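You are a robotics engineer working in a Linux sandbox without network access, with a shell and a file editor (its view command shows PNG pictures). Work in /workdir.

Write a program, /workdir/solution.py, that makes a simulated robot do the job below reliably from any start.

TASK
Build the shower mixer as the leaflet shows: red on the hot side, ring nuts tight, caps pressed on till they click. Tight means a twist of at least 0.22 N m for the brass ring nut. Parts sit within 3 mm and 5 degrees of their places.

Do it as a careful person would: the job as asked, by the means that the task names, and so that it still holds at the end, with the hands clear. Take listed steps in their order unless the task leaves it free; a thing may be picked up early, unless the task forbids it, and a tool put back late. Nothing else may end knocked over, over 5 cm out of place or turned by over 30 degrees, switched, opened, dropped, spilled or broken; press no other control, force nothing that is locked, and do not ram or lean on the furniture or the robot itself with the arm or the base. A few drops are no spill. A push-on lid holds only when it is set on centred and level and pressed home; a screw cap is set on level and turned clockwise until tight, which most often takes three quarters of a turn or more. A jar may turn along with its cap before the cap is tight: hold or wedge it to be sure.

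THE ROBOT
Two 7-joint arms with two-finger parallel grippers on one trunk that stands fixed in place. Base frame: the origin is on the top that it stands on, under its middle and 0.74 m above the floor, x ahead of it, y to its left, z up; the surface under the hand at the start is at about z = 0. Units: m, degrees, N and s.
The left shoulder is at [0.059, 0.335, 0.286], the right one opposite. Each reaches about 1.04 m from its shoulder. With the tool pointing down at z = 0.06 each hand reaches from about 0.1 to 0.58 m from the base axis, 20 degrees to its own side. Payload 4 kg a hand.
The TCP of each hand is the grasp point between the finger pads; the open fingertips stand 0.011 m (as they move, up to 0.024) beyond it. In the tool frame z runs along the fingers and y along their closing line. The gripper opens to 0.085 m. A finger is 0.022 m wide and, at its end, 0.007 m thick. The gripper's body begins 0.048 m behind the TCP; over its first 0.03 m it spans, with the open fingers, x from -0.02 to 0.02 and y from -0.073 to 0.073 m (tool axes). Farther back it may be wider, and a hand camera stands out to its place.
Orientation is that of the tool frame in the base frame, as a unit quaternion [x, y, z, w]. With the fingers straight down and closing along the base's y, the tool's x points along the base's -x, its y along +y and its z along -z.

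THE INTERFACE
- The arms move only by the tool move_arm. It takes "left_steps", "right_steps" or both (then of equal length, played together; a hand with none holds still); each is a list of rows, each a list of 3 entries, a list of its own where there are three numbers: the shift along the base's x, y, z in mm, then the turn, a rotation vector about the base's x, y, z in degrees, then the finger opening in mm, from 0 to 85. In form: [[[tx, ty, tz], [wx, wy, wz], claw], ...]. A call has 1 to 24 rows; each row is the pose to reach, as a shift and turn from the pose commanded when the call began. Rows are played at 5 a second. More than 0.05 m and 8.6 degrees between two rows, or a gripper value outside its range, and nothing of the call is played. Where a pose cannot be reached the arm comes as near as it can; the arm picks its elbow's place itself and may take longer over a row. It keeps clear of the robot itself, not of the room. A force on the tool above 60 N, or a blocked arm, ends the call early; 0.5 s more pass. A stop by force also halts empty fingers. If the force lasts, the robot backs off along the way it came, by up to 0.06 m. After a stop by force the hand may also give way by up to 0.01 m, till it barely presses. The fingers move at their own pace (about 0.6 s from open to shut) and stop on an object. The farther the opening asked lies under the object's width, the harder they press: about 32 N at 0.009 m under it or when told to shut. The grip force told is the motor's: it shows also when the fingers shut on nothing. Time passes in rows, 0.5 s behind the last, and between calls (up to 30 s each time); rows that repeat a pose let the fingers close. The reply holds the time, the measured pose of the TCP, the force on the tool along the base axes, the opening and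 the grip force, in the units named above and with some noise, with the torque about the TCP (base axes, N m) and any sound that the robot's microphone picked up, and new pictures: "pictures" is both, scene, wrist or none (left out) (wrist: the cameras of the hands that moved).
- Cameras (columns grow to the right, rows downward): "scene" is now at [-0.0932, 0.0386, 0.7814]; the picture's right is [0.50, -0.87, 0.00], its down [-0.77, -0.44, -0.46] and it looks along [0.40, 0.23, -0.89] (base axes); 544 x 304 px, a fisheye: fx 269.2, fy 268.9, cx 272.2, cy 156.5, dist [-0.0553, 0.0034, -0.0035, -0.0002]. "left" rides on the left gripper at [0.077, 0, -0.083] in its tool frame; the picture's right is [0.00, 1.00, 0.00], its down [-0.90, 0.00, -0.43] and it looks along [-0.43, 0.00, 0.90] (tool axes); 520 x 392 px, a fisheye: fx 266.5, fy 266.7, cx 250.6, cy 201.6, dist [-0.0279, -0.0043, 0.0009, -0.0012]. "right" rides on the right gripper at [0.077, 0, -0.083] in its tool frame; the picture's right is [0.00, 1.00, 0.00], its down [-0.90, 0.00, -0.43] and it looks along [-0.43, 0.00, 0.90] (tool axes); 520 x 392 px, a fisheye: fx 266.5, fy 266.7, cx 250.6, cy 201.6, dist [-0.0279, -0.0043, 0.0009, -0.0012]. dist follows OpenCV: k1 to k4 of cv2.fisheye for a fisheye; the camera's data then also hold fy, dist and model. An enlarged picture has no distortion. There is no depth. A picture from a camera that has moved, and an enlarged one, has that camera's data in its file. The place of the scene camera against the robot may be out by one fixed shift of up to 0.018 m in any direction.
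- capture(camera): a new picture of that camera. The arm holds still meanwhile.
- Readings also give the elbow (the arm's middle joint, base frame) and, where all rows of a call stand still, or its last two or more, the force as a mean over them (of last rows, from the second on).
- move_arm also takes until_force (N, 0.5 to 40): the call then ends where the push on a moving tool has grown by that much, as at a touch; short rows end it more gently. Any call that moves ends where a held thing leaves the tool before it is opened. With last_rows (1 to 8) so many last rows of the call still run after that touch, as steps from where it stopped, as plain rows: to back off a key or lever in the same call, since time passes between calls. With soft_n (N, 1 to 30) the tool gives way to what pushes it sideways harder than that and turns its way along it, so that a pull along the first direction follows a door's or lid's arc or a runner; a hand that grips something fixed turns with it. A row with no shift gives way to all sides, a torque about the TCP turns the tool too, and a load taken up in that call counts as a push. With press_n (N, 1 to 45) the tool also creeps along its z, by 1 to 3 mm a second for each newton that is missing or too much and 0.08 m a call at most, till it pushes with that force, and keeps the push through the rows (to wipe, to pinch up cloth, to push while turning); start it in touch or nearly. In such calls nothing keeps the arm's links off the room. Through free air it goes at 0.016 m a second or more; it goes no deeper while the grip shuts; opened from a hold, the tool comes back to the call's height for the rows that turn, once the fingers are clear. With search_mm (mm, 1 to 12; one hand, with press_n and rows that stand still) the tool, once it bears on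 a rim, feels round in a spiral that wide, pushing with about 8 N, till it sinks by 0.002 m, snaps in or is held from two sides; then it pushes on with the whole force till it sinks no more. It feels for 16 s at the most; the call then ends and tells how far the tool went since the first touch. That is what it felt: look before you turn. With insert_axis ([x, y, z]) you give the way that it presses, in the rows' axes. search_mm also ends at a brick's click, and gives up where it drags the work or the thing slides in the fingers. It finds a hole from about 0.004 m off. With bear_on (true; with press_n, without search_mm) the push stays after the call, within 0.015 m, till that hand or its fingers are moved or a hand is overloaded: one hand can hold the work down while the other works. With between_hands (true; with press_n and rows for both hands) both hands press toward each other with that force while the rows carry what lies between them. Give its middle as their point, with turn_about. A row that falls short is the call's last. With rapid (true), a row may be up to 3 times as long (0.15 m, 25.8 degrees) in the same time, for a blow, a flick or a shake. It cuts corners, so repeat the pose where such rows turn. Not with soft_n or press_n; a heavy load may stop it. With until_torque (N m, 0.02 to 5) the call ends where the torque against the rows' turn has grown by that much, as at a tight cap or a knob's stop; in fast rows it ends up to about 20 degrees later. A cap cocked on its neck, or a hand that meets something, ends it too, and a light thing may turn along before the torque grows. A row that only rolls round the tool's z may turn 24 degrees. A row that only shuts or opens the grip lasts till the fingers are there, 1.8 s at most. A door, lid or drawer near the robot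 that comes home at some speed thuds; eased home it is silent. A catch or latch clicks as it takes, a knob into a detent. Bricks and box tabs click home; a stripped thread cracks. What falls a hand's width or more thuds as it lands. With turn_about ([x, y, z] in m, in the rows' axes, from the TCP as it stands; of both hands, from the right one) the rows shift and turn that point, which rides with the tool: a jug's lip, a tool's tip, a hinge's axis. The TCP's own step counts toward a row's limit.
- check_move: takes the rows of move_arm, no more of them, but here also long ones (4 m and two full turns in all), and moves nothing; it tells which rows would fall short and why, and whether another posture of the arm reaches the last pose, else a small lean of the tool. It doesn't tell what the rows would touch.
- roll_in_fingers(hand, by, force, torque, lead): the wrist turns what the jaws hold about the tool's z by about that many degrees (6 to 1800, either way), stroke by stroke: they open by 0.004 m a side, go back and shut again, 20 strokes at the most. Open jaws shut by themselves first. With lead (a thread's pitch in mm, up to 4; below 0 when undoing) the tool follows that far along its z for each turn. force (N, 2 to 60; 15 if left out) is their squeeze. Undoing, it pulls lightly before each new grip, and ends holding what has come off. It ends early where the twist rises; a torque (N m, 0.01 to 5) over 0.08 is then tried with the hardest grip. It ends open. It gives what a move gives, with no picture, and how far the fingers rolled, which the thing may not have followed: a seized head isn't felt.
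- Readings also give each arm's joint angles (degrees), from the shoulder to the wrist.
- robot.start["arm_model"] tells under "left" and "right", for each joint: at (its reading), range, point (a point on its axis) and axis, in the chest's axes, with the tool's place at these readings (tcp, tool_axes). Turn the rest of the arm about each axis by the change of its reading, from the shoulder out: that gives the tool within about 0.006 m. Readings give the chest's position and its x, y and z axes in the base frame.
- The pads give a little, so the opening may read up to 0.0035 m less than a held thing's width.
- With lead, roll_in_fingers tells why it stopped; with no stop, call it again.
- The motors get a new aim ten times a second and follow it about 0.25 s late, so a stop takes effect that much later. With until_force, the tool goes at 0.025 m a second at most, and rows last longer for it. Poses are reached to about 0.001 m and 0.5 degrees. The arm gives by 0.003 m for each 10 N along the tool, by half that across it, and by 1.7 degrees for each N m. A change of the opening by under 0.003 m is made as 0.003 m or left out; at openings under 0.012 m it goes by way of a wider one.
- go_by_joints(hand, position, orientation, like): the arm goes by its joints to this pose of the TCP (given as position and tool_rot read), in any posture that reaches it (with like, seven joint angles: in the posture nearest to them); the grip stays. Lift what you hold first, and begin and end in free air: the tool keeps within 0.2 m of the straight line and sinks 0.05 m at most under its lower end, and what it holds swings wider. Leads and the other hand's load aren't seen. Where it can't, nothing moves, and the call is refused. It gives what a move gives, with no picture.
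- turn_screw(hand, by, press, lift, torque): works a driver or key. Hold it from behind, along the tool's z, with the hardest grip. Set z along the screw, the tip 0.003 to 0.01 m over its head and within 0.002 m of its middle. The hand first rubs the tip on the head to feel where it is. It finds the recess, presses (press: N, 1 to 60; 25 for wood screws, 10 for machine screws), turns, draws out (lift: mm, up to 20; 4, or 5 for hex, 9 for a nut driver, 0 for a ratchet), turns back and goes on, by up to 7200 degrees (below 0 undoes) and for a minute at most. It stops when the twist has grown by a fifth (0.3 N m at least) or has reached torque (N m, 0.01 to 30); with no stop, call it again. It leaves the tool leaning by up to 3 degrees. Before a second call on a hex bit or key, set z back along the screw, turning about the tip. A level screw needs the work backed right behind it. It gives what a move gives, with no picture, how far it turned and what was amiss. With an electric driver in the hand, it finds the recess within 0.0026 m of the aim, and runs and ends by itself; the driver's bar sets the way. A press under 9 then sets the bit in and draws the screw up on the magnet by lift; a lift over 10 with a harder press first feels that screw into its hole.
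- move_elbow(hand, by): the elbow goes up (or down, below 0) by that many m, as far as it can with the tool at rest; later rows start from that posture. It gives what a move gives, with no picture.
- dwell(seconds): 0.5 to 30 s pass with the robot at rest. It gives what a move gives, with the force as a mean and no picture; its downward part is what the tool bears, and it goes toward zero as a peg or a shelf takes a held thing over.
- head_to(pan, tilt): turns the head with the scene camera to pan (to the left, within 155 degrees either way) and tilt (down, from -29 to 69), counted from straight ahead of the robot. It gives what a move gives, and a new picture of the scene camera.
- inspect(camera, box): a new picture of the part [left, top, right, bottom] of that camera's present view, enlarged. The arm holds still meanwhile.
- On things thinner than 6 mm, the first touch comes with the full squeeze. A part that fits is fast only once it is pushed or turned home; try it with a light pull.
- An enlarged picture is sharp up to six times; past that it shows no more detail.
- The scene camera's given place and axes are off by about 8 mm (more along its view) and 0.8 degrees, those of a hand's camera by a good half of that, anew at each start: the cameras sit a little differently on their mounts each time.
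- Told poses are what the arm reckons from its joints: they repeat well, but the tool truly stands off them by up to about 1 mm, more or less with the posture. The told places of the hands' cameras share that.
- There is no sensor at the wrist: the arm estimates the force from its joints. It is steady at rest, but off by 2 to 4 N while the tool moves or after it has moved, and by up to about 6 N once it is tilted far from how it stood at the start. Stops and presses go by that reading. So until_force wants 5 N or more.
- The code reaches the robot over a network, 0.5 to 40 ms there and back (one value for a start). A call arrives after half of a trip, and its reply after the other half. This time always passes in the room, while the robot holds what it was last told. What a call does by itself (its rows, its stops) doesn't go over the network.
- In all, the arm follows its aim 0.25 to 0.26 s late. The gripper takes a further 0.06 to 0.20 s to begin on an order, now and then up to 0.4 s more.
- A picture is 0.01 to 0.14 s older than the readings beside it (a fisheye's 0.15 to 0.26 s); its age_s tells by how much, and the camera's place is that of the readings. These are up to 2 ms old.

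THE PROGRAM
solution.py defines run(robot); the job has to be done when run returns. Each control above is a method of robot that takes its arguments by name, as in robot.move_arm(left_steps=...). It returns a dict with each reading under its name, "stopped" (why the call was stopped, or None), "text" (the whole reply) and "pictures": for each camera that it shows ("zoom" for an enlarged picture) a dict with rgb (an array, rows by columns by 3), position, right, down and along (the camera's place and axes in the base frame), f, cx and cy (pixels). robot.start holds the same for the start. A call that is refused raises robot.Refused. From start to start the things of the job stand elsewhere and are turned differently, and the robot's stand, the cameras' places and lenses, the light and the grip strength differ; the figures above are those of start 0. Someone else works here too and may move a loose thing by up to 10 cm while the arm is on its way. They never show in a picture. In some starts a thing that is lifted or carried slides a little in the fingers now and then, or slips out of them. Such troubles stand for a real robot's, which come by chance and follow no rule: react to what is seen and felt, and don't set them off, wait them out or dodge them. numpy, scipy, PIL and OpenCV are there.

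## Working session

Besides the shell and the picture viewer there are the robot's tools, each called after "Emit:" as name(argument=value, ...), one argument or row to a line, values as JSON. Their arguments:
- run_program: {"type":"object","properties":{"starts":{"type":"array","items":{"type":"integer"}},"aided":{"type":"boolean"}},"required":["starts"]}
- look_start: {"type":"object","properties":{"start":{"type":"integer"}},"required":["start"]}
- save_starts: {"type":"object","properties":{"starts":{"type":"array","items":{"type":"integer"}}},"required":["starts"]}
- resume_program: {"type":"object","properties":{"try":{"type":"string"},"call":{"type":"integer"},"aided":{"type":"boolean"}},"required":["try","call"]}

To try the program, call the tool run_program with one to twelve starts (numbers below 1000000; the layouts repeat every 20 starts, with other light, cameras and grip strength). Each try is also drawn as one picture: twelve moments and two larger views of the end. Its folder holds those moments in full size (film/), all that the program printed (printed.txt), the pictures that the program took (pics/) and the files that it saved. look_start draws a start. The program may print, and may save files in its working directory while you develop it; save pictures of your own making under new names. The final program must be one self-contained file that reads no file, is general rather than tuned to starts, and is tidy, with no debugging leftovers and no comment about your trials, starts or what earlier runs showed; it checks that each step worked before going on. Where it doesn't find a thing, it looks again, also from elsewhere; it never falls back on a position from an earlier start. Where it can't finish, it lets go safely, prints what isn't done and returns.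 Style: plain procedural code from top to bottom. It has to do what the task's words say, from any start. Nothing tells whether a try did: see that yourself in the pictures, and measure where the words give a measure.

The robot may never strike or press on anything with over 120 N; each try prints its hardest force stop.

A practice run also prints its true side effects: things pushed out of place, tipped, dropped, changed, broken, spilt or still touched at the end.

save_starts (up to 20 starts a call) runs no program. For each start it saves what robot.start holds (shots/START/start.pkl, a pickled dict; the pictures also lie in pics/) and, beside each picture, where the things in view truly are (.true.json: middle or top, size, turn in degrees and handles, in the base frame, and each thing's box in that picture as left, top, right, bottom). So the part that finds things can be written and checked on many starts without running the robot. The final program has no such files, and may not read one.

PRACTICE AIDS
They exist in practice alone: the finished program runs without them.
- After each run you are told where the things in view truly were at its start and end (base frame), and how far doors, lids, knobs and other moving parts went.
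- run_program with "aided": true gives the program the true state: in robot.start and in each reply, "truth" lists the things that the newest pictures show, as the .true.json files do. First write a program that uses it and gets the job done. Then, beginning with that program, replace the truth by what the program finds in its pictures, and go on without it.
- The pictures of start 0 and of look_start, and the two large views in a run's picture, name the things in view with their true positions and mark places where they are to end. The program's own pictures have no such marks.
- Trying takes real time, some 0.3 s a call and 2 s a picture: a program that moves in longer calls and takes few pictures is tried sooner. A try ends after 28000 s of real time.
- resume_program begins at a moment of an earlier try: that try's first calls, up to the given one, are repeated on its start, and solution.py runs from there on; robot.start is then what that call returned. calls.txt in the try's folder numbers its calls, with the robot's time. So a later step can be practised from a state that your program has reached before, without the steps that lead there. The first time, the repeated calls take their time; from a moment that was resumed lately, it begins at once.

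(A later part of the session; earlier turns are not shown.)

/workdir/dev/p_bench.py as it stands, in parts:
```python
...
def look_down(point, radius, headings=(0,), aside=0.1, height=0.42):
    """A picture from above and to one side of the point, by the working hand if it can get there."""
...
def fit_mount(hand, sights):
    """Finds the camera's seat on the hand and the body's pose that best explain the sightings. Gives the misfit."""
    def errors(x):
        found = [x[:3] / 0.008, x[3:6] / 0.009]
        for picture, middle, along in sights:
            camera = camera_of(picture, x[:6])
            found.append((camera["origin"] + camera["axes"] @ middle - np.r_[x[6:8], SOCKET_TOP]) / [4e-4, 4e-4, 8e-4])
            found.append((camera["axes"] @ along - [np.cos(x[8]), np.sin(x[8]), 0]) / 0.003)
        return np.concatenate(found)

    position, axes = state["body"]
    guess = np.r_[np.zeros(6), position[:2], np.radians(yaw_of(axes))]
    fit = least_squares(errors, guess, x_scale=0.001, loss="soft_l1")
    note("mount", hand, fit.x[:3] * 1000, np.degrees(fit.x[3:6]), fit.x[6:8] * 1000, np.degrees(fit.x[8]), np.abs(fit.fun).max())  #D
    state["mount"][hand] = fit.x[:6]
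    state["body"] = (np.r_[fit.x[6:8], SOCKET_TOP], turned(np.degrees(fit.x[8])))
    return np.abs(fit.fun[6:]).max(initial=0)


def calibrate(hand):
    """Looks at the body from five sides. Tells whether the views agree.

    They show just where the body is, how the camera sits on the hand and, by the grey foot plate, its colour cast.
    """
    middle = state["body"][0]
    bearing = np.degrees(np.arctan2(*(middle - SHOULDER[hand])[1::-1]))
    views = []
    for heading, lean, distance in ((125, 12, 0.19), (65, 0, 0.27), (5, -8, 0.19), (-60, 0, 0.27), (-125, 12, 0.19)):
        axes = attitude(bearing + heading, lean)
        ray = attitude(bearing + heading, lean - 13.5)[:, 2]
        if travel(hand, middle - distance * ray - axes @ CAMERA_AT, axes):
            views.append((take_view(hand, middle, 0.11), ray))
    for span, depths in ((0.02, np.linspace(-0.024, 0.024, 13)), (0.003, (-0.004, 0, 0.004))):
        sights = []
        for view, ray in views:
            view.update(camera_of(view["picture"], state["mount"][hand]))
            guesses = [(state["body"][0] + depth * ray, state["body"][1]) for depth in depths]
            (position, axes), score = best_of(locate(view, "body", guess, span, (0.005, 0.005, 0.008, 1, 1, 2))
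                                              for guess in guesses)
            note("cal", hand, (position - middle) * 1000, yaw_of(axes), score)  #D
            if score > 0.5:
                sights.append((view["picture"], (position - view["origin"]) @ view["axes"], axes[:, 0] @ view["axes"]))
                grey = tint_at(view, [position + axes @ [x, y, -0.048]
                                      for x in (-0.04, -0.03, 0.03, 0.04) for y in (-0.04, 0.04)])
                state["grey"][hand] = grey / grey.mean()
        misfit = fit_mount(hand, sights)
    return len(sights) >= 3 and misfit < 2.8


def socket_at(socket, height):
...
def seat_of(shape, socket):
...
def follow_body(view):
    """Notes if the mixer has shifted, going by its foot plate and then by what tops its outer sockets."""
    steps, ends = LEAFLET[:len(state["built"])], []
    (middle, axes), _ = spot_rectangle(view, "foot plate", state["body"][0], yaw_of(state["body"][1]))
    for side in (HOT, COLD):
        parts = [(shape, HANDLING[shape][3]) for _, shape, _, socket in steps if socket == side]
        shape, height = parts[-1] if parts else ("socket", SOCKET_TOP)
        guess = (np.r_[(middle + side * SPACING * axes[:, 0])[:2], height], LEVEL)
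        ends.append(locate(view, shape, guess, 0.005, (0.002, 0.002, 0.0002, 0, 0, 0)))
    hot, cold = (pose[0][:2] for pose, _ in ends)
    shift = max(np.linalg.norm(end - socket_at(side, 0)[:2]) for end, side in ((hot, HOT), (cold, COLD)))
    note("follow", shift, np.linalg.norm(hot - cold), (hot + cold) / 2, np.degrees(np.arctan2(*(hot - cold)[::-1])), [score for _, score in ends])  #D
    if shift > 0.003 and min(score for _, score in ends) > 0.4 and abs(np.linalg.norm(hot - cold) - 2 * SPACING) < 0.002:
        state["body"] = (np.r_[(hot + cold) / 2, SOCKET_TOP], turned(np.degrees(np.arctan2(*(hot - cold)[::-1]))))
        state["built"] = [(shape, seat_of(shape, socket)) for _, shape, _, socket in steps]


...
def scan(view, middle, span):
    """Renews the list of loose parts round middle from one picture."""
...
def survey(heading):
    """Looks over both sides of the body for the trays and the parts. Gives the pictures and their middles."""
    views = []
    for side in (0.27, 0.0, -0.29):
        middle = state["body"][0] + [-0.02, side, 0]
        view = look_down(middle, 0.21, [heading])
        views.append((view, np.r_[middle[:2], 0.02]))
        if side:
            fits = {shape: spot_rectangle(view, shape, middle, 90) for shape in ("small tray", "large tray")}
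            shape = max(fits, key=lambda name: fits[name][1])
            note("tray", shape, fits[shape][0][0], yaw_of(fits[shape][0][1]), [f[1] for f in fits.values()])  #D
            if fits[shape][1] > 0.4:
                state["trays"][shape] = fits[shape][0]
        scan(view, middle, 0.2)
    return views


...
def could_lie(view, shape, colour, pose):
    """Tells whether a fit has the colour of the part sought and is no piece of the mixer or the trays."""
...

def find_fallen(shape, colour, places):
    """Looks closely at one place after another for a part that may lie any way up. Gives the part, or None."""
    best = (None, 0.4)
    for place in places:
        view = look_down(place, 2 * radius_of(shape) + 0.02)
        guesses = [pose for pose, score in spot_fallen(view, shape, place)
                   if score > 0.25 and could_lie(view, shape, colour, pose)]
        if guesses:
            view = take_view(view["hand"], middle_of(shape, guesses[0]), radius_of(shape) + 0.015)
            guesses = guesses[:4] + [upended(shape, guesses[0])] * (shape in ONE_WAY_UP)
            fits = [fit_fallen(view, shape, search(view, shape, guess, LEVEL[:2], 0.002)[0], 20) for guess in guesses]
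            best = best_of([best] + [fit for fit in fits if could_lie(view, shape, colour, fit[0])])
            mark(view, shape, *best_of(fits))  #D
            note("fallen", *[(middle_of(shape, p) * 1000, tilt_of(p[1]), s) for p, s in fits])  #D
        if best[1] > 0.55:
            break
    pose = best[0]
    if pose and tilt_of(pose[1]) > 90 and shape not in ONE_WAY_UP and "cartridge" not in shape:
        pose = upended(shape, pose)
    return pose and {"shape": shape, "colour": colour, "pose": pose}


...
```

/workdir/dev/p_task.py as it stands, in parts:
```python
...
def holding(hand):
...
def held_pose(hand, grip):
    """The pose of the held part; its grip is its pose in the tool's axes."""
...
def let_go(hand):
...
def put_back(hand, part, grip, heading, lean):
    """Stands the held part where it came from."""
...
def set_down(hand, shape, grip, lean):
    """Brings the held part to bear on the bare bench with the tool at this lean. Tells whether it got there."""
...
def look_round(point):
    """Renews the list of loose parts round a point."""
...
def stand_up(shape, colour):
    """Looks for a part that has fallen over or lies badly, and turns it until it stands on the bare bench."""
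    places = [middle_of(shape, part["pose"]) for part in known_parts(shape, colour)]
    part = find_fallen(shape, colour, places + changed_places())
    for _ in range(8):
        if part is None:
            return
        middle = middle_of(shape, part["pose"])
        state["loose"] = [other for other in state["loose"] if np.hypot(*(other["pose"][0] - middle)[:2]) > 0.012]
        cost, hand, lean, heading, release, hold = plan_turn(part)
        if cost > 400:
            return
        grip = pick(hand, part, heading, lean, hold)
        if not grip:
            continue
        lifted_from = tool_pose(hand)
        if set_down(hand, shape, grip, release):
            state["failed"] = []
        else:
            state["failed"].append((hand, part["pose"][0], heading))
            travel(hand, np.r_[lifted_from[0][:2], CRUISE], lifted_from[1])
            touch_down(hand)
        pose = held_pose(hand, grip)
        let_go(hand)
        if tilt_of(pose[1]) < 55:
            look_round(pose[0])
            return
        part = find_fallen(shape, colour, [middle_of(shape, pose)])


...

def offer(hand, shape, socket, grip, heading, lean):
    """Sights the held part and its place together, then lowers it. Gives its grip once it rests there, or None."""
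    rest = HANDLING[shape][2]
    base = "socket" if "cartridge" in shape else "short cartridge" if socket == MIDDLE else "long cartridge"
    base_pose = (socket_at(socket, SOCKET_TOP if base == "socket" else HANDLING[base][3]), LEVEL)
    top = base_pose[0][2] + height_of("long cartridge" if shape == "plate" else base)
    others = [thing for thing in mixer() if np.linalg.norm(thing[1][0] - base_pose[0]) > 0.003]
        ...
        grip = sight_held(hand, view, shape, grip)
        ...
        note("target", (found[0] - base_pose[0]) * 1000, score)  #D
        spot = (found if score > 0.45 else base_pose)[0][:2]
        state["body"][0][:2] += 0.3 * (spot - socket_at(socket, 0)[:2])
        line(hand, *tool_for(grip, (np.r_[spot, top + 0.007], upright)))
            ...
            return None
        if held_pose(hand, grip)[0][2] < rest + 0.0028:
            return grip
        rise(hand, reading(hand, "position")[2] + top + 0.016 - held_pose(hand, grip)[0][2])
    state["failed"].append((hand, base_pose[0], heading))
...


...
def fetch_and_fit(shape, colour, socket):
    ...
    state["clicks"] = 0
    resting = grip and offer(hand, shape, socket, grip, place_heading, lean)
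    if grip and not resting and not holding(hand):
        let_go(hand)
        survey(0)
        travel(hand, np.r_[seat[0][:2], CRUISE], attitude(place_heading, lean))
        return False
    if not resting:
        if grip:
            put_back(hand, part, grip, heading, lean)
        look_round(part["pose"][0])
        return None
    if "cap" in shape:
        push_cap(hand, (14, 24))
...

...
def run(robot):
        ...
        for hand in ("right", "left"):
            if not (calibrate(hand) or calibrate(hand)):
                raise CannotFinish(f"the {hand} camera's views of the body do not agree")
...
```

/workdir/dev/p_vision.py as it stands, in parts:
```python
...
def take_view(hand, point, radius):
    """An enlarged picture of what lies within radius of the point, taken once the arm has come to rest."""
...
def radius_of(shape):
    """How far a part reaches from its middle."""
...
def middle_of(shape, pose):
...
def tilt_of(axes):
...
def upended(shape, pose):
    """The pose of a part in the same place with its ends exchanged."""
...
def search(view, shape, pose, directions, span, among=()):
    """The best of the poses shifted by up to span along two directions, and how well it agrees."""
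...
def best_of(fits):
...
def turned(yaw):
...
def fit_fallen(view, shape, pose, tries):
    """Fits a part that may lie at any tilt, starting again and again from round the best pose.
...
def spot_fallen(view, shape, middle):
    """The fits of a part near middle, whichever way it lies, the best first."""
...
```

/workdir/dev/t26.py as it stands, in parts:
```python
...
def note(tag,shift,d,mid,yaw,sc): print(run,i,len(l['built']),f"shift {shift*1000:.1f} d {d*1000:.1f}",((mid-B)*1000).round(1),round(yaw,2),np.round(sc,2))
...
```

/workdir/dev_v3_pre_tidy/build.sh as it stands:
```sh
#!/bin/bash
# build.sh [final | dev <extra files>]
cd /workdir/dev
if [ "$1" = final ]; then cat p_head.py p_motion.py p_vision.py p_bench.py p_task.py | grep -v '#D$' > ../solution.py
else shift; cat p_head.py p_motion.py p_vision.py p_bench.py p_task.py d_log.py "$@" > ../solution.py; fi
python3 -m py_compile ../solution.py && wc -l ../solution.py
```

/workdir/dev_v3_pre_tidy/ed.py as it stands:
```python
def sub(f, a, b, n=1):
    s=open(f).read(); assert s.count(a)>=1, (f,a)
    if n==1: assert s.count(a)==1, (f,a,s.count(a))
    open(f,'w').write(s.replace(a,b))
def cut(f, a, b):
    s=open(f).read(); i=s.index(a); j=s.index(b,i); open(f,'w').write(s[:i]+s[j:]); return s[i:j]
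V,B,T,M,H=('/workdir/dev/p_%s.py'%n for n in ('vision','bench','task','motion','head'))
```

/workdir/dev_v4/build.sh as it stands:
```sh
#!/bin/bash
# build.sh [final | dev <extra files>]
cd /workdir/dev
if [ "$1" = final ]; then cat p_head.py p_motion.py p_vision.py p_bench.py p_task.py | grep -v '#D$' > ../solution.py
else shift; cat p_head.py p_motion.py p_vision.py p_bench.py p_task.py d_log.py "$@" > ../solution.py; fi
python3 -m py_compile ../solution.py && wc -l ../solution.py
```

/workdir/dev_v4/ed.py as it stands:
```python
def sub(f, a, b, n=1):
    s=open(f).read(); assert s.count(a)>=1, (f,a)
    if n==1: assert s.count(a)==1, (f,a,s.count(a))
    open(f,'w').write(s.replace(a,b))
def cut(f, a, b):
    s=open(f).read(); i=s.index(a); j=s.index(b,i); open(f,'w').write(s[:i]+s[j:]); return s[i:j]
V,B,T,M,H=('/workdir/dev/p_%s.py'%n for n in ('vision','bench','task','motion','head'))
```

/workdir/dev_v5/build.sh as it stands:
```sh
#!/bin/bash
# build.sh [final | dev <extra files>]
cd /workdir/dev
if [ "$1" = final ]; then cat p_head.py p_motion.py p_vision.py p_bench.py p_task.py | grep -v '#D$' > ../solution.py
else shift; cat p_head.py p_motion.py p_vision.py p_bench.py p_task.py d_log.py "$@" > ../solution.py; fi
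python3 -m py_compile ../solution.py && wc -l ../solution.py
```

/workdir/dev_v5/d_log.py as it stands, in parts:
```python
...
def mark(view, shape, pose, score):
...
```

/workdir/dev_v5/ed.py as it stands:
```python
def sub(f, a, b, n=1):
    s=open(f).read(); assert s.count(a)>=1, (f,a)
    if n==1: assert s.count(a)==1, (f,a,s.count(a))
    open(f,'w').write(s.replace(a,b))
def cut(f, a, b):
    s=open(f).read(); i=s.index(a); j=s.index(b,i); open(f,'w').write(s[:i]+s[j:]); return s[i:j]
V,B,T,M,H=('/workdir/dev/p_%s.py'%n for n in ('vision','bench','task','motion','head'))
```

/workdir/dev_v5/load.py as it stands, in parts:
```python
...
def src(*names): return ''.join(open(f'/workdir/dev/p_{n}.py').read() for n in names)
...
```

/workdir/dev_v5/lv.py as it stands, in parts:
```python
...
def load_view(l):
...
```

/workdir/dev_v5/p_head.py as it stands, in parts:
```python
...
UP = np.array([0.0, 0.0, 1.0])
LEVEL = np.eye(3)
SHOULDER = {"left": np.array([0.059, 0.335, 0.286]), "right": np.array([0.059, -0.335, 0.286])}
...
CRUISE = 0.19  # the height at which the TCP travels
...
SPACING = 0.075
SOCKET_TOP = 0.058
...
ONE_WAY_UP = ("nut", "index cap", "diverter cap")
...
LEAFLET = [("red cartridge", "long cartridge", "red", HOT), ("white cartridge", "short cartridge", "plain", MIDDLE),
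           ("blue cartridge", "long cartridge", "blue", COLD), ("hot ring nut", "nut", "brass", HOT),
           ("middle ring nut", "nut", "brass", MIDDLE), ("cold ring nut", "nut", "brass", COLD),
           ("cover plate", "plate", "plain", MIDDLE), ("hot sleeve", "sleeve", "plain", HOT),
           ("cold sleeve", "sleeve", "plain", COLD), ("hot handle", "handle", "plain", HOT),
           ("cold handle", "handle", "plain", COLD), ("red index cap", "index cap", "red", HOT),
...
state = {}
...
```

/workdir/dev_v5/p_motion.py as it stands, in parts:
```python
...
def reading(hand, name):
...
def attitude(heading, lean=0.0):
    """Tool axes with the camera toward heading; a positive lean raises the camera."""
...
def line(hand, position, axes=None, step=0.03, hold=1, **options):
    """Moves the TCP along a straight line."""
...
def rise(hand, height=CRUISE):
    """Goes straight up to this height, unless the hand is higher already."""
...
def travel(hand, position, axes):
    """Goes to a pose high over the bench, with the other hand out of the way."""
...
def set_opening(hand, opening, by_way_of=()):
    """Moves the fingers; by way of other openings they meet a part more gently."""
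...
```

```bash
cd /workdir; python3 - <<'EOF'
exec(open('/workdir/dev/ed.py').read())
sub(B,'''    if shift > 0.003 and min(score for _, score in ends) > 0.4 and abs(np.linalg.norm(hot - cold) - 2 * SPACING) < 0.002:
''','''    sure = min(score for _, score in ends) > 0.45 and abs(np.linalg.norm(hot - cold) - 2 * SPACING) < 0.002
    if sure and shift > 0.004:
''')
sub(B,'''                state["trays"][shape] = fits[shape][0]
        scan(''','''                state["trays"][shape] = fits[shape][0]
        else:
            follow_body(view)
        scan(''')
sub(B,'"""Looks over both sides of the body for the trays and the parts. Gives the pictures and their middles."""','"""Looks over the body and the trays on both its sides for the parts. Gives the pictures and their middles."""')
cut(B,'def find_fallen(','    pose = best[0]\n')
sub(B,'    pose = best[0]\n','''def fit_guesses(view, shape, colour, guesses, span):
    """The best fit that guesses at a fallen part lead to, of those that could be the part sought."""
    guesses = guesses + [upended(shape, guesses[0])] * (shape in ONE_WAY_UP)
    fits = [fit_fallen(view, shape, search(view, shape, guess, LEVEL[:2], span)[0], 20) for guess in guesses]
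    mark(view, shape, *best_of(fits))  #D
    note("fallen", *[(middle_of(shape, p) * 1000, tilt_of(p[1]), s) for p, s in fits])  #D
    return best_of([(None, 0.0)] + [fit for fit in fits if could_lie(view, shape, colour, fit[0])])


def find_fallen(shape, colour, places):
    """Looks closely at one place after another for a part that may lie any way up. Gives the part, or None.

    What is doubtful from above is looked at again from one of its ends.
    """
    best, radius = (None, 0.4), radius_of(shape) + 0.015
    for place in places:
        view = look_down(place, 2 * radius_of(shape) + 0.02)
        guesses = [pose for pose, score in spot_fallen(view, shape, place)
                   if score > 0.25 and could_lie(view, shape, colour, pose)]
        if not guesses:
            continue
        view = take_view(view["hand"], middle_of(shape, guesses[0]), radius)
        pose, score = fit_guesses(view, shape, colour, guesses[:4], 0.002)
        if 0.33 < score < 0.55:
            headings = np.degrees(np.arctan2(*pose[1][1::-1, 2])) + np.array([0, 180, 45, 225, -45, 135])
            view = look_down(middle_of(shape, pose), radius + 0.015, headings, 0.15, 0.3)
            best = best_of([best, fit_guesses(view, shape, colour, [pose], 0.012)])
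        best = best_of([best, (pose, score)])
        if best[1] > 0.55:
            break
    pose = best[0]
''')
# offer
sub(T,'''        spot = (found if score > 0.45 else base_pose)[0][:2]
''','''        if score < 0.4:
            break
        spot = found[0][:2]
''')
sub(T,'''        if held_pose(hand, grip)[0][2] < rest + 0.0028:
            return grip
''','''        if held_pose(hand, grip)[0][2] < rest + 0.0028 or caught(hand):
            return grip
''')
sub(T,'''def offer(hand,''','''def caught(hand):
    """Pulls the held part up lightly. Tells whether the mixer has hold of it; then it is eased back."""
    position = reading(hand, "position")
    if line(hand, position + 0.008 * UP, step=0.002, until_force=10)["stopped"] and holding(hand):
        line(hand, position, step=0.002, until_force=15)
        return True
    return False


def offer(hand,''')
sub(T,'''    if not resting:
        if grip:
            put_back(hand, part, grip, heading, lean)
        look_round(part["pose"][0])
        return None
''','''    if not grip:
        look_round(part["pose"][0])
        return None
    if not resting:
        put_back(hand, part, grip, heading, lean)
        survey(0)
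        return None
''')
sub(T,'''    resting = grip and offer(hand, shape, socket, grip, place_heading, lean)
    if grip and not resting and not holding(hand):
        let_go(hand)
        survey(0)
        travel(hand, np.r_[seat[0][:2], CRUISE], attitude(place_heading, lean))
        return False
    if not grip:
        look_round(part["pose"][0])
        return None
    if not resting:
''','''    if not grip:
        look_round(part["pose"][0])
        return None
    resting = offer(hand, shape, socket, grip, place_heading, lean)
    if not holding(hand):
        let_go(hand)
        survey(0)
        travel(hand, socket_at(socket, CRUISE), attitude(place_heading, lean))
        return False
    if not resting:
''')
EOF
sed -n '/^def caught/,/^def push_cartridge/p;/^def fetch_and_fit/,/^def refit/p' dev/p_task.py
```

```text
def caught(hand):
    """Pulls the held part up lightly. Tells whether the mixer has hold of it; then it is eased back."""
    position = reading(hand, "position")
    if line(hand, position + 0.008 * UP, step=0.002, until_force=10)["stopped"] and holding(hand):
        line(hand, position, step=0.002, until_force=15)
        return True
    return False


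def offer(hand, shape, socket, grip, heading, lean):
    """Sights the held part and its place together, then lowers it. Gives its grip once it rests there, or None."""
    rest = HANDLING[shape][2]
    base = "socket" if "cartridge" in shape else "short cartridge" if socket == MIDDLE else "long cartridge"
    base_pose = (socket_at(socket, SOCKET_TOP if base == "socket" else HANDLING[base][3]), LEVEL)
    top = base_pose[0][2] + height_of("long cartridge" if shape == "plate" else base)
    others = [thing for thing in mixer() if np.linalg.norm(thing[1][0] - base_pose[0]) > 0.003]
    upright = turned(heading + yaw_of(attitude(0, lean) @ grip[1]))
    aside = np.zeros(3) if base == "socket" else [-0.065, 0, 0] if shape == "plate" else turned(heading) @ [-0.03, 0, 0]
    if shape == "plate":
        upright = turned(yaw_of(state["body"][1]) + 180 * round((yaw_of(upright) - yaw_of(state["body"][1])) / 180))
    position, axes = tool_for(grip, (np.r_[base_pose[0][:2], top + 0.025] + aside, upright))
    rise(hand)
    if not (holding(hand) and travel(hand, np.r_[position[:2], CRUISE], axes)):
        state["failed"] += [(hand, base_pose[0], heading)] * int(holding(hand))
        return None
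    for _ in range(4):
        line(hand, *tool_for(grip, (np.r_[base_pose[0][:2], top + 0.016] + aside, upright)))
        if not holding(hand):
            return None
        view = take_view(hand, np.r_[base_pose[0][:2], top + 0.01] + np.divide(aside, 2), radius_of(shape) + 0.022)
        grip = sight_held(hand, view, shape, grip)
        if shape == "plate":
            view = take_view(hand, base_pose[0] + 0.05 * UP, 0.04)
        found, score = locate(view, base, base_pose, 0.004, (0.001, 0.001, 0.0002, 0, 0, 0),
                              among=others + [(shape, held_pose(hand, grip))])
        mark(view, base, found, score)  #D
        note("target", (found[0] - base_pose[0]) * 1000, score)  #D
        if score < 0.4:
            break
        spot = found[0][:2]
        state["body"][0][:2] += 0.3 * (spot - socket_at(socket, 0)[:2])
        line(hand, *tool_for(grip, (np.r_[spot, top + 0.007], upright)))
        depth = rest + 0.002 if "cap" in shape else rest - 0.003
        line(hand, *tool_for(grip, (np.r_[spot, depth], upright)), step=0.004, until_force=7)
        note("foot", held_pose(hand, grip)[0] * 1000)  #D
        if holding(hand) and held_pose(hand, grip)[0][2] > rest + 0.0028:
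            play(hand, [tool_pose(hand)] * 10, press_n=10, search_mm=3, insert_axis=[0, 0, -1])
            note("foot", held_pose(hand, grip)[0] * 1000)  #D
        if not holding(hand):
            return None
        if held_pose(hand, grip)[0][2] < rest + 0.0028 or caught(hand):
            return grip
        rise(hand, reading(hand, "position")[2] + top + 0.016 - held_pose(hand, grip)[0][2])
    state["failed"].append((hand, base_pose[0], heading))
    return None


def push_cartridge(hand, shape, grip):
def fetch_and_fit(shape, colour, socket):
    """Brings a loose part to its socket and makes it fast. Tells whether it is fast, or None if it never set out."""
    seat = seat_of(shape, socket)
    plans = [(plan_grip(part, seat), part) for part in find_parts(shape, colour)]
    if not plans:
        raise CannotFinish(f"no {shape} is to be found")
    (cost, hand, lean, heading, place_heading), part = min(plans, key=lambda plan: plan[0][0])
    grip = pick(hand, part, heading, lean) if np.isfinite(cost) else None
    forget(part)
    state["clicks"] = 0
    if not grip:
        look_round(part["pose"][0])
        return None
    resting = offer(hand, shape, socket, grip, place_heading, lean)
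    if not holding(hand):
        let_go(hand)
        survey(0)
        travel(hand, socket_at(socket, CRUISE), attitude(place_heading, lean))
        return False
    if not resting:
        put_back(hand, part, grip, heading, lean)
        survey(0)
        return None
    if "cap" in shape:
        push_cap(hand, (14, 24))
        return state["clicks"] > 0
    return make_fast(hand, shape, resting) if shape != "nut" or lean == 0 else False


def refit(part, socket):
```

```bash
cd /workdir; python3 - <<'EOF'
exec(open('/workdir/dev/ed.py').read())
cut(T,'def caught(','def offer(')
sub(T,'''        if held_pose(hand, grip)[0][2] < rest + 0.0028 or caught(hand):
''','''        if held_pose(hand, grip)[0][2] < rest + (0.008 if shape == "nut" else 0.0028):
''')
sub(T,'''    """Sights the held part and its place together, then lowers it. Gives its grip once it rests there, or None."""
''','''    """Sights the held part and its place together, then lowers it. Gives its grip once it rests there, or None.

    A part that stays too high is lifted and offered anew, but not a nut that the thread may already have hold of.
    """
''')
EOF
cat > dev/t27.py <<'EOF'
# replays calibration on logged views, optionally with an injected mount error
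import sys, glob; sys.path.insert(0,'/workdir/dev')
from lv import *
exec(src('bench'))
np.set_printoptions(precision=2, suppress=True)
LOG=[]
def note(*a): LOG.append(a)
def travel(*a): return bool(Q)
def take_view(*a):
    l=Q.pop(0); m=dict(state['mount']); g=dict(state['grey']); v=load_view(l); state['mount']=m; state['grey']=g
    pic=v['picture']; ax=np.array([pic['right'],pic['down'],pic['along']]).T
    pic['position']=np.array(pic['position'])+ax@INJ
    return v
for run in sys.argv[1:]:
    V=pickle.load(open(f'/workdir/runs/{run}/log.pkl','rb'))['views']
    k=int(run.split('start')[1])%20
    B=np.array((0.26,0.17) if k==11 else (0.31,0.22) if k in (0,6,8,15,19) else (0.31,0.12))
    for hand in ('right','left'):
      for inj in (0,1,-1):
        Q=[l for l in V[1:12] if l['hand']==hand and abs(l['radius']-0.11)<1e-6]
        true=[x for x in V if x['hand']==hand][-1]['mount']
        INJ=np.zeros(3) if inj==0 else true[:3]-np.array([0.008,-0.008,0.021])*inj
        state.update(body=(np.r_[B+[0.004,-0.003],SOCKET_TOP],turned(90.3)),mount={hand:np.zeros(6)},grey={hand:np.ones(3)})
        LOG.clear(); t=time.time(); ok=calibrate(hand); m=LOG[-1]
        print(run,hand,inj,ok,m[2]+INJ*1000,m[3],m[4],round(m[6],2),[round(x[-1],2) for x in LOG if x[0]=='cal'][-5:],round(time.time()-t,1))
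EOF
python3 dev/t27.py 036_start58 036_start50 036_start57 036_start111
```

```text
036_start58 right 0 True [-4.69 -4.62 13.78] [0.44 0.07 0.08] [310.69 121.36] 1.72 [0.74, 0.77, 0.75, 0.78, 0.79] 16.3
036_start58 right 1 True [-4.71 -4.61 13.78] [0.44 0.08 0.07] [310.69 121.36] 3.1 [0.74, 0.77, 0.75, 0.78, 0.79] 15.1
036_start58 right -1 True [-4.67 -4.65 13.81] [0.44 0.07 0.08] [310.69 121.36] 2.15 [0.74, 0.77, 0.75, 0.78, 0.79] 17.2
036_start58 left 0 True [-2.85  2.8  -7.66] [-0.14 -0.11  0.15] [309.38 120.84] 0.96 [0.84, 0.84, 0.79, 0.81, 0.8] 16.6
036_start58 left 1 True [-2.91  2.84 -7.68] [-0.14 -0.09  0.13] [309.38 120.84] 2.62 [0.84, 0.84, 0.79, 0.81, 0.8] 14.1
036_start58 left -1 True [-2.84  2.78 -7.66] [-0.15 -0.11  0.16] [309.37 120.84] 2.63 [0.84, 0.84, 0.79, 0.81, 0.8] 17.7
036_start50 right 0 True [ -0.13   4.39 -11.11] [ 0.23 -0.1  -0.03] [310.91 119.11] 1.39 [0.68, 0.77, 0.69, 0.73, 0.77] 16.6
036_start50 right 1 True [ -0.28   4.45 -11.14] [ 0.24 -0.06 -0.05] [310.91 119.13] 2.62 [0.68, 0.77, 0.69, 0.73, 0.77] 13.8
036_start50 right -1 True [ -0.22   4.23 -11.15] [ 0.19 -0.08 -0.02] [310.91 119.12] 2.63 [0.68, 0.77, 0.69, 0.73, 0.77] 17.2
036_start50 left 0 True [-2.29  1.04 -6.13] [ 0.45  0.13 -0.23] [310.75 119.13] 1.52 [0.74, 0.73, 0.72, 0.75, 0.71] 15.8
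036_start50 left 1 True [-2.36  1.09 -6.15] [ 0.46  0.15 -0.25] [310.76 119.12] 2.62 [0.74, 0.73, 0.72, 0.75, 0.71] 15.5
036_start50 left -1 True [-2.26  1.01 -6.13] [ 0.44  0.12 -0.21] [310.75 119.13] 2.62 [0.74, 0.73, 0.72, 0.75, 0.71] 19.5
036_start57 right 0 True [-3.48  3.43  7.14] [ 0.32 -0.15 -0.17] [309.95 120.04] 1.47 [0.7, 0.79, 0.72, 0.74, 0.77] 19.0
036_start57 right 1 True [-3.53  3.48  7.19] [ 0.33 -0.14 -0.18] [309.95 120.03] 2.62 [0.7, 0.79, 0.72, 0.74, 0.77] 17.0
036_start57 right -1 True [-3.46  3.42  7.17] [ 0.32 -0.16 -0.17] [309.95 120.03] 2.63 [0.7, 0.79, 0.72, 0.74, 0.77] 19.0
036_start57 left 0 True [-2.01 -0.72 -6.37] [ 0.1   0.29 -0.34] [309.46 119.68] 1.28 [0.71, 0.72, 0.72, 0.75, 0.72] 18.2
036_start57 left 1 True [-2.08 -0.7  -6.39] [ 0.1   0.31 -0.36] [309.46 119.67] 2.65 [0.71, 0.72, 0.72, 0.75, 0.72] 16.1
036_start57 left -1 True [-1.96 -0.84 -6.45] [ 0.06  0.27 -0.31] [309.45 119.69] 2.61 [0.71, 0.72, 0.72, 0.75, 0.72] 19.4
036_start111 right 0 True [-2.41  3.47 -3.81] [-0.48  0.25  0.04] [259.03 170.35] 0.93 [0.81, 0.77, 0.79, 0.77, 0.81] 14.7
036_start111 right 1 True [-2.45  3.52 -3.83] [-0.47  0.26  0.03] [259.03 170.35] 2.62 [0.81, 0.77, 0.79, 0.77, 0.81] 12.1
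036_start111 right -1 True [-2.39  3.44 -3.8 ] [-0.49  0.24  0.05] [259.03 170.35] 2.63 [0.81, 0.77, 0.79, 0.77, 0.81] 14.4
036_start111 left 0 True [-2.27  3.48 -2.41] [0.12 0.09 0.18] [259.49 169.57] 0.85 [0.77, 0.79, 0.75, 0.78, 0.75] 17.2
036_start111 left 1 True [-2.33  3.51 -2.41] [0.12 0.1  0.16] [259.49 169.56] 2.62 [0.77, 0.79, 0.75, 0.78, 0.75] 15.0
036_start111 left -1 True [-2.26  3.45 -2.4 ] [0.11 0.08 0.19] [259.49 169.57] 2.63 [0.77, 0.79, 0.75, 0.78, 0.75] 19.1
```

```bash
cd /workdir; python3 - <<'EOF'
exec(open('/workdir/dev/ed.py').read())
sub(B,'def calibrate(hand):','def calibrate(hand, turn):')
sub(B,'''    bearing = np.degrees(np.arctan2(*(middle - SHOULDER[hand])[1::-1]))
''','''    bearing = turn + np.degrees(np.arctan2(*(middle - SHOULDER[hand])[1::-1]))
''')
sub(T,'if not (calibrate(hand) or calibrate(hand)):','if not any(calibrate(hand, turn) for turn in (0, 25, -25)):')
sub(B,'note("mount", hand, fit.x[:3] * 1000, np.degrees(fit.x[3:6]), fit.x[6:8] * 1000, np.degrees(fit.x[8]), np.abs(fit.fun).max())','note("mount", hand, fit.x[:3] * 1000, np.degrees(fit.x[3:6]), fit.x[6:8] * 1000, np.degrees(fit.x[8]), np.abs(fit.fun[6:]).max(initial=0))')
EOF
cat > dev/e21.py <<'EOF'

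# the stored body pose is falsified, and parts are toppled (test harness)
STEPS = (7, 11, 13); SHIFT = {1: (0.014, -0.01, 3), 5: (-0.012, 0.015, -3), 6: (0.012, 0.012, 2), 10: (0.0, 0.02, 4)}
_offer = offer; DROPPED = set()
def offer(hand, shape, socket, grip, heading, lean):
    step = len(state['built'])
    if step in SHIFT and step not in DROPPED:
        DROPPED.add(step); dx, dy, dyaw = SHIFT[step]
        state['body'] = (state['body'][0] + [dx, dy, 0], turned(dyaw) @ state['body'][1])
        state["built"] = [(s, seat_of(s, k)) for _, s, _, k in LEAFLET[:step]]; note('!SHIFT', step)
    if step in STEPS and step not in DROPPED:
        DROPPED.add(step)
        assert set_down(hand, shape, grip, lean + 62) or set_down(hand, shape, grip, lean + 50) or set_down(hand, shape, grip, lean - 40)
        w = state['opening'][hand]; set_opening(hand, 0.055); rise(hand); set_opening(hand, w); note('!DROP', shape)
    return _offer(hand, shape, socket, grip, heading, lean)
EOF
dev/build.sh dev e21.py; awk 'length>120' <(cat dev/p_*.py | grep -v '#D$')
```

```text
1618 ../solution.py
```

Emit:
run_program(
  starts=[58,49],
  aided=true,
)

```text
start 58: the program ran to its end; ended at 2251 s after 933 calls; force stops 0; side effects: none; picture: runs/037_start58/film.png
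truly, at the start (base frame, m): red mixer cartridge middle [0.404, 0.291, 0.04], turned 63.0 degrees; white mixer cartridge middle [0.35, 0.32, 0.037], turned -90.0 degrees; blue mixer cartridge middle [0.35, 0.44, 0.044], turned -90.0 degrees; chrome cover plate middle [0.359, -0.16, 0.015], turned -86.0 degrees; chrome sleeve middle [0.282, -0.096, 0.011], turned -86.0 degrees; black fluted handle middle [0.213, -0.096, 0.015], turned -86.0 degrees; chrome sleeve middle [0.287, -0.166, 0.011], turned -86.0 degrees; black fluted handle middle [0.22, -0.176, 0.015], turned -86.0 degrees; brass ring nut middle [0.278, 0.447, 0.011], turned -90.0 degrees; brass ring nut middle [0.278, 0.38, 0.011], turned -90.0 degrees; brass ring nut middle [0.278, 0.312, 0.011], turned -90.0 degrees; red index cap middle [0.212, 0.345, 0.011], turned -90.0 degrees; blue index cap middle [0.212, 0.415, 0.011], turned -90.0 degrees; chrome diverter cap middle [0.255, -0.248, 0.016], turned -86.0 degrees; shower mixer leaflet middle [0.545, 0.104, 0.133], turned -87.0 degrees; shower mixer body middle [0.31, 0.12, 0.029], turned -90.0 degrees
truly, at the end (base frame, m): red mixer cartridge middle [0.311, 0.194, 0.076], turned -170.0 degrees; white mixer cartridge middle [0.311, 0.12, 0.069], turned -135.0 degrees; blue mixer cartridge middle [0.31, 0.044, 0.076], turned -157.0 degrees; chrome cover plate middle [0.311, 0.119, 0.066], turned -90.0 degrees; chrome sleeve middle [0.31, 0.045, 0.078], turned -173.0 degrees; black fluted handle middle [0.31, 0.194, 0.097], turned -71.0 degrees; black fluted handle middle [0.31, 0.044, 0.097], turned -116.0 degrees; brass ring nut middle [0.31, 0.195, 0.055], turned -90.0 degrees; brass ring nut middle [0.31, 0.045, 0.055], turned 176.0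 degrees; brass ring nut middle [0.31, 0.12, 0.055], turned -143.0 degrees; red index cap middle [0.311, 0.194, 0.115], turned 58.0 degrees; blue index cap middle [0.31, 0.044, 0.115], turned 38.0 degrees; chrome diverter cap middle [0.311, 0.12, 0.099], turned 65.0 degrees; teal beach shorts middle [0.534, 0.54, 0.034], its own corners (two of the hem, then the upper outer ends) [[0.488, 0.551, 0.001], [0.497, 0.422, 0.001], [0.602, 0.422, 0.006], [0.627, 0.571, 0.002]], the middle of its top edge [0.554, 0.465, 0.001], 18% lying open; cartridge tray middle [0.28, 0.38, 0.006], turned -90.0 degrees
The mixer is built.

start 49: the program ran to its end; ended at 1687 s after 783 calls; force stops 0; side effects: none; picture: runs/037_start49/film.png
truly, at the start (base frame, m): red mixer cartridge middle [0.402, 0.334, 0.04], turned 63.0 degrees; white mixer cartridge middle [0.35, 0.32, 0.037], turned -90.0 degrees; blue mixer cartridge middle [0.35, 0.44, 0.044], turned -90.0 degrees; chrome cover plate middle [0.355, -0.159, 0.015], turned -86.0 degrees; chrome sleeve middle [0.278, -0.094, 0.011], turned -86.0 degrees; black fluted handle middle [0.21, -0.093, 0.015], turned -86.0 degrees; chrome sleeve middle [0.283, -0.164, 0.011], turned -86.0 degrees; black fluted handle middle [0.215, -0.173, 0.015], turned -86.0 degrees; brass ring nut middle [0.278, 0.447, 0.011], turned -90.0 degrees; brass ring nut middle [0.278, 0.38, 0.011], turned -90.0 degrees; brass ring nut middle [0.278, 0.312, 0.011], turned -90.0 degrees; red index cap middle [0.212, 0.345, 0.011], turned -90.0 degrees; blue index cap middle [0.212, 0.415, 0.011], turned -90.0 degrees; chrome diverter cap middle [0.251, -0.246, 0.016], turned -86.0 degrees; shower mixer leaflet middle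 [0.552, 0.097, 0.133], turned -91.0 degrees; shower mixer body middle [0.31, 0.12, 0.029], turned -90.0 degrees
truly, at the end (base frame, m): red mixer cartridge middle [0.311, 0.195, 0.076], turned -177.0 degrees; white mixer cartridge middle [0.311, 0.12, 0.069], turned -131.0 degrees; blue mixer cartridge middle [0.311, 0.045, 0.076], turned -158.0 degrees; chrome cover plate middle [0.311, 0.119, 0.066], turned -90.0 degrees; chrome sleeve middle [0.311, 0.045, 0.078], turned -76.0 degrees; black fluted handle middle [0.311, 0.194, 0.097], turned -126.0 degrees; chrome sleeve middle [0.311, 0.194, 0.078], turned -81.0 degrees; black fluted handle middle [0.311, 0.044, 0.097], turned -121.0 degrees; brass ring nut middle [0.311, 0.195, 0.055], turned -87.0 degrees; brass ring nut middle [0.31, 0.045, 0.055], turned -150.0 degrees; brass ring nut middle [0.311, 0.12, 0.055], turned -142.0 degrees; red index cap middle [0.311, 0.195, 0.115], turned 106.0 degrees; blue index cap middle [0.311, 0.045, 0.115], turned 52.0 degrees; chrome diverter cap middle [0.311, 0.12, 0.099], turned -88.0 degrees; teal beach shorts middle [0.534, 0.54, 0.034], its own corners (two of the hem, then the upper outer ends) [[0.488, 0.551, 0.001], [0.497, 0.422, 0.001], [0.602, 0.422, 0.006], [0.627, 0.571, 0.002]], the middle of its top edge [0.554, 0.465, 0.001], 18% lying open; cartridge tray middle [0.28, 0.38, 0.006], turned -90.0 degrees
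The mixer is built.
```

```bash
cd /workdir; for s in 58 49; do echo == $s; grep -E "^# (CHECKPOINT|!|follow|fallen|changed|mount|cpu|REFUSED)|^# target .* 0\.[0-4][0-9]*$|^# check" runs/037_start$s/log.txt | cut -c1-170 | awk '/CHECKPOINT/{printf "\n%s %s: ", $3,$4; next} /^# check/{printf "chk %s; ", $NF; next} /^# fallen/{printf "F(%s..); ", substr($0,10,42); next} /^# changed/{printf "chg %s; ", substr($0,11,30); next} {printf "%s; ", substr($0,3)}'; echo; done
```

```text
== 58
mount right [-4.706 -5.038 13.71] [0.3005 0.05828 0.04057] [310.6 121.4] 90.23 0.8568; mount right [-4.762 -4.734 13.76] [0.3814 0.06521 0.0746] [310.7 121.4] 90.19 0.9363; mount left [-3.349 3.034 -7.53] [-0.0698 -0.003057 0.09881] [309.3 120.8] 90.15 0.8848; mount left [-3.389 2.94 -7.556] [-0.0924 0.00173 0.1158] [309.3 120.8] 90.14 0.8605; follow 0.0005561 0.1498 [0.3098 0.1207] 90.14 (0.8767, 0.8453); 
s0 54: chk 0.8032; 
s1 75: !SHIFT 1; target [-3.36 3.704 0.001718] 0.1663; follow 0.02002 0.1495 [0.3099 0.1208] 90.11 (0.6968, 0.8268); chk 0.763; 
s2 127: chk 0.7987; 
s3 153: chk 0.7901; chk 0.8154; 
s4 188: chk 0.6669; 
s5 212: !SHIFT 5; target [-3.655 4.138 -0.001408] 0.0536; follow 0.02265 0.151 [0.31 0.1205] 90.27 (0.5183, 0.7198); follow 0.0007777 0.151 [0.3097 0.1207] 90.23 (0.5005, 0.7398); chg ([233 46], [297 206], [291 29]; F(([233.8 30.99 5.358], 178.2, 0.6977) ([238..); F(([180 19.88 27.32], 89.78, 0.5118) ([180.4..); F(([179.1 20.54 22.37], 90.94, 0.4255) ([179..); REFUSED go_by_joints it found no way there; nothing moved; REFUSED go_by_joints it found no way there; nothing moved; chk 0.7668; chk 0.7727; 
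s6 369: !SHIFT 6; target [-4.016 -3.095 -0.003417] 0.03929; follow 0.01919 0.1502 [0.3099 0.1205] 90.13 (0.5122, 0.5015); chk 0.8132; 
s7 423: !DROP sleeve; follow 0.007626 0.1598 [0.3054 0.1198] 89.86 (0.2363, 0.2115); chk 0.05922; chk 0.07277; chk 0.08015; chk 0.7934; 
s8 491: chk 0.793; 
s9 511: chk 0.6778; 
s10 531: !SHIFT 10; target [0.123 1.308 -0.0001941] 0.06863; follow 0.02123 0.1495 [0.3099 0.1204] 90.15 (0.6618, 0.6226); chk 0.7589; 
s11 583: REFUSED go_by_joints it found no way there; nothing moved; REFUSED go_by_joints it found no way there; nothing moved; REFUSED go_by_joints it found no way there; nothing moved; REFUSED go_by_joints it found no way there; nothing moved; REFUSED go_by_joints it found no way there; nothing moved; REFUSED go_by_joints it found no way there; nothing moved; REFUSED go_by_joints it found no way there; nothing moved; REFUSED go_by_joints it found no way there; nothing moved; REFUSED go_by_joints it found no way there; nothing moved; REFUSED go_by_joints it found no way there; nothing moved; REFUSED go_by_joints it found no way there; nothing moved; REFUSED go_by_joints it found no way there; nothing moved; REFUSED go_by_joints it found no way there; nothing moved; REFUSED go_by_joints it found no way there; nothing moved; REFUSED go_by_joints it found no way there; nothing moved; REFUSED go_by_joints it found no way there; nothing moved; REFUSED go_by_joints it found no way there; nothing moved; !DROP index cap; follow 0.0004213 0.1501 [0.31 0.1202] 90.18 (0.687, 0.6705); chk 0.07354; chk 0.05237; chk 0.05729; chk 0.7454; 
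s12 667: chk 0.8249; 
s13 692: !DROP diverter cap; follow 0.0007548 0.1504 [0.3101 0.1203] 90.1 (0.661, 0.6288); chk 0.09551; chk 0.06566; chk 0.07292; follow 0.000834 0.1505 [0.31 0.1202] 90.1 (0.6264, 0.6603); chg ([194 140], [374 -198], [295 1; F(([196.9 135.2 19.32], 90.05, 0.4861) ([199..); F(([199.6 136 15.68], 91.81, 0.53) ([199.4 1..); F(([290.5 132 59.18], 72.01, 0.3363) ([290.7..); F(([287.2 122.6 61.56], 72.23, 0.007769) ([2..); F(([271.8 79.61 7.175], 76.57, 0.1757) ([275..); F(([279.7 19.17 27.56], 72.65, 0.4584) ([310..); F(([270.8 17.53 27.29], 83.84, 0.1649) ([269..); F(([286 218.5 47.85], 71.68, 0.407) ([286.5 ..); F(([301.1 225.4 33.5], 82.13, 0.1134) ([295...); F(([285.2 12.25 37.54], 90.57, 0.3624) ([285..); F(([277.2 14.97 27.91], 80.55, 0.1964) ([276..); F(([352.6 16.84 64.83], 95.93, 0.4473) ([340..); F(([342.5 49.58 26.03], 87.46, 0.1614) ([342..); F(([289.1 225.7 65.81], 107.6, 0.3736) ([305..); F(([303.8 211.3 112.5], 85.04, 0.156) ([303 ..); F(([308.8 170.5 125.4], 71.8, 0.2762) ([293...); F(([339.3 145.9 25.14], 75.8, 0.4769) ([366...); F(([353.1 137.9 13.06], 83.97, 0.08076) ([35..); F(([347.9 98.38 38.61], 87.34, 0.3591) ([366..); F(([343.6 102.6 24.57], 94.65, 0.1712) ([342..); chk 0.7713; cpu 421.3 rss MB 306; 
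== 49
mount right [-0.8702 -1.931 -5.226] [-0.1773 0.2523 -0.004365] [309.5 120.4] 90 0.9123; mount right [-1.14 -2.105 -5.23] [-0.217 0.3111 0.03114] [309.5 120.4] 89.99 1.01; mount left [4.812 0.199 -1.225] [-0.1377 0.3739 -0.1588] [309.8 119.3] 89.71 0.889; mount left [4.399 0.01732 -1.254] [-0.1819 0.4685 -0.1194] [309.8 119.2] 89.69 0.6558; follow 0.001198 0.1497 [0.311 0.1192] 89.69 (0.8568, 0.7904); 
s0 54: chk 0.7507; 
s1 76: !SHIFT 1; follow 0.01949 0.1496 [0.311 0.1192] 89.5 (0.6795, 0.7885); chk 0.1728; chk 0.2105; chk 0.1943; chk 0.7561; 
s2 128: chk 0.7742; 
s3 154: chk 0.7609; chk 0.8051; 
s4 189: chk 0.713; 
s5 213: !SHIFT 5; target [-3.446 3.828 -0.003444] 0.05268; follow 0.02327 0.1509 [0.3108 0.1187] 89.7 (0.5828, 0.6785); chk 0.7426; chk 0.778; 
s6 281: !SHIFT 6; target [-1.771 2.168 0.005697] 0.08797; follow 0.01888 0.1502 [0.3109 0.119] 89.57 (0.5608, 0.5084); chk 0.7887; 
s7 335: REFUSED go_by_joints it found no way there; nothing moved; !DROP sleeve; follow 0.006784 0.1553 [0.3083 0.1166] 88.16 (0.09021, 0.2124); chk 0.08832; chk 0.05641; chk 0.07203; chk 0.7883; 
s8 392: chk 0.8051; 
s9 414: chk 0.658; 
s10 444: !SHIFT 10; target [1.494 0.6722 -0.0006682] 0.07688; follow 0.02149 0.1494 [0.3112 0.1187] 89.65 (0.6273, 0.5906); chk 0.7319; 
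s11 496: REFUSED go_by_joints it found no way there; nothing moved; REFUSED go_by_joints it found no way there; nothing moved; REFUSED go_by_joints it found no way there; nothing moved; REFUSED go_by_joints it found no way there; nothing moved; REFUSED go_by_joints it found no way there; nothing moved; REFUSED go_by_joints it found no way there; nothing moved; REFUSED go_by_joints it found no way there; nothing moved; REFUSED go_by_joints it found no way there; nothing moved; REFUSED go_by_joints it found no way there; nothing moved; REFUSED go_by_joints it found no way there; nothing moved; REFUSED go_by_joints it found no way there; nothing moved; REFUSED go_by_joints it found no way there; nothing moved; REFUSED go_by_joints it found no way there; nothing moved; REFUSED go_by_joints it found no way there; nothing moved; REFUSED go_by_joints it found no way there; nothing moved; REFUSED go_by_joints it found no way there; nothing moved; REFUSED go_by_joints it found no way there; nothing moved; REFUSED go_by_joints it found no way there; nothing moved; !DROP index cap; follow 0.0008724 0.1501 [0.3115 0.1182] 89.63 (0.6167, 0.6894); chk 0.05467; chk 0.07635; chk 0.0688; chk 0.8151; chk 0.8704; 
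s12 607: chk 0.8254; 
s13 632: REFUSED go_by_joints it found no way there; nothing moved; !DROP diverter cap; follow 0.000956 0.1503 [0.3114 0.1186] 89.57 (0.6329, 0.6422); chk 0.08096; chk 0.07232; chk 0.0696; follow 0.0006192 0.1503 [0.3111 0.119] 89.58 (0.6091, 0.6294); chg ([346 325], [298 119], [188 13; F(([276.3 131.6 15.02], 71.97, 0.3721) ([281..); F(([276.3 133.8 17.53], 72.07, 0.08203) ([27..); F(([194.5 132 14.23], 88.64, 0.541) ([200.4 ..); F(([193.9 132.9 14.1], 89.68, 0.7372) ([193...); REFUSED go_by_joints it found no way there; nothing moved; REFUSED go_by_joints it found no way there; nothing moved; REFUSED go_by_joints it found no way there; nothing moved; REFUSED go_by_joints it found no way there; nothing moved; REFUSED go_by_joints it found no way there; nothing moved; REFUSED go_by_joints it found no way there; nothing moved; REFUSED go_by_joints it found no way there; nothing moved; REFUSED go_by_joints it found no way there; nothing moved; REFUSED go_by_joints it found no way there; nothing moved; REFUSED go_by_joints it found no way there; nothing moved; chk 0.8002; cpu 197 rss MB 286; 
```

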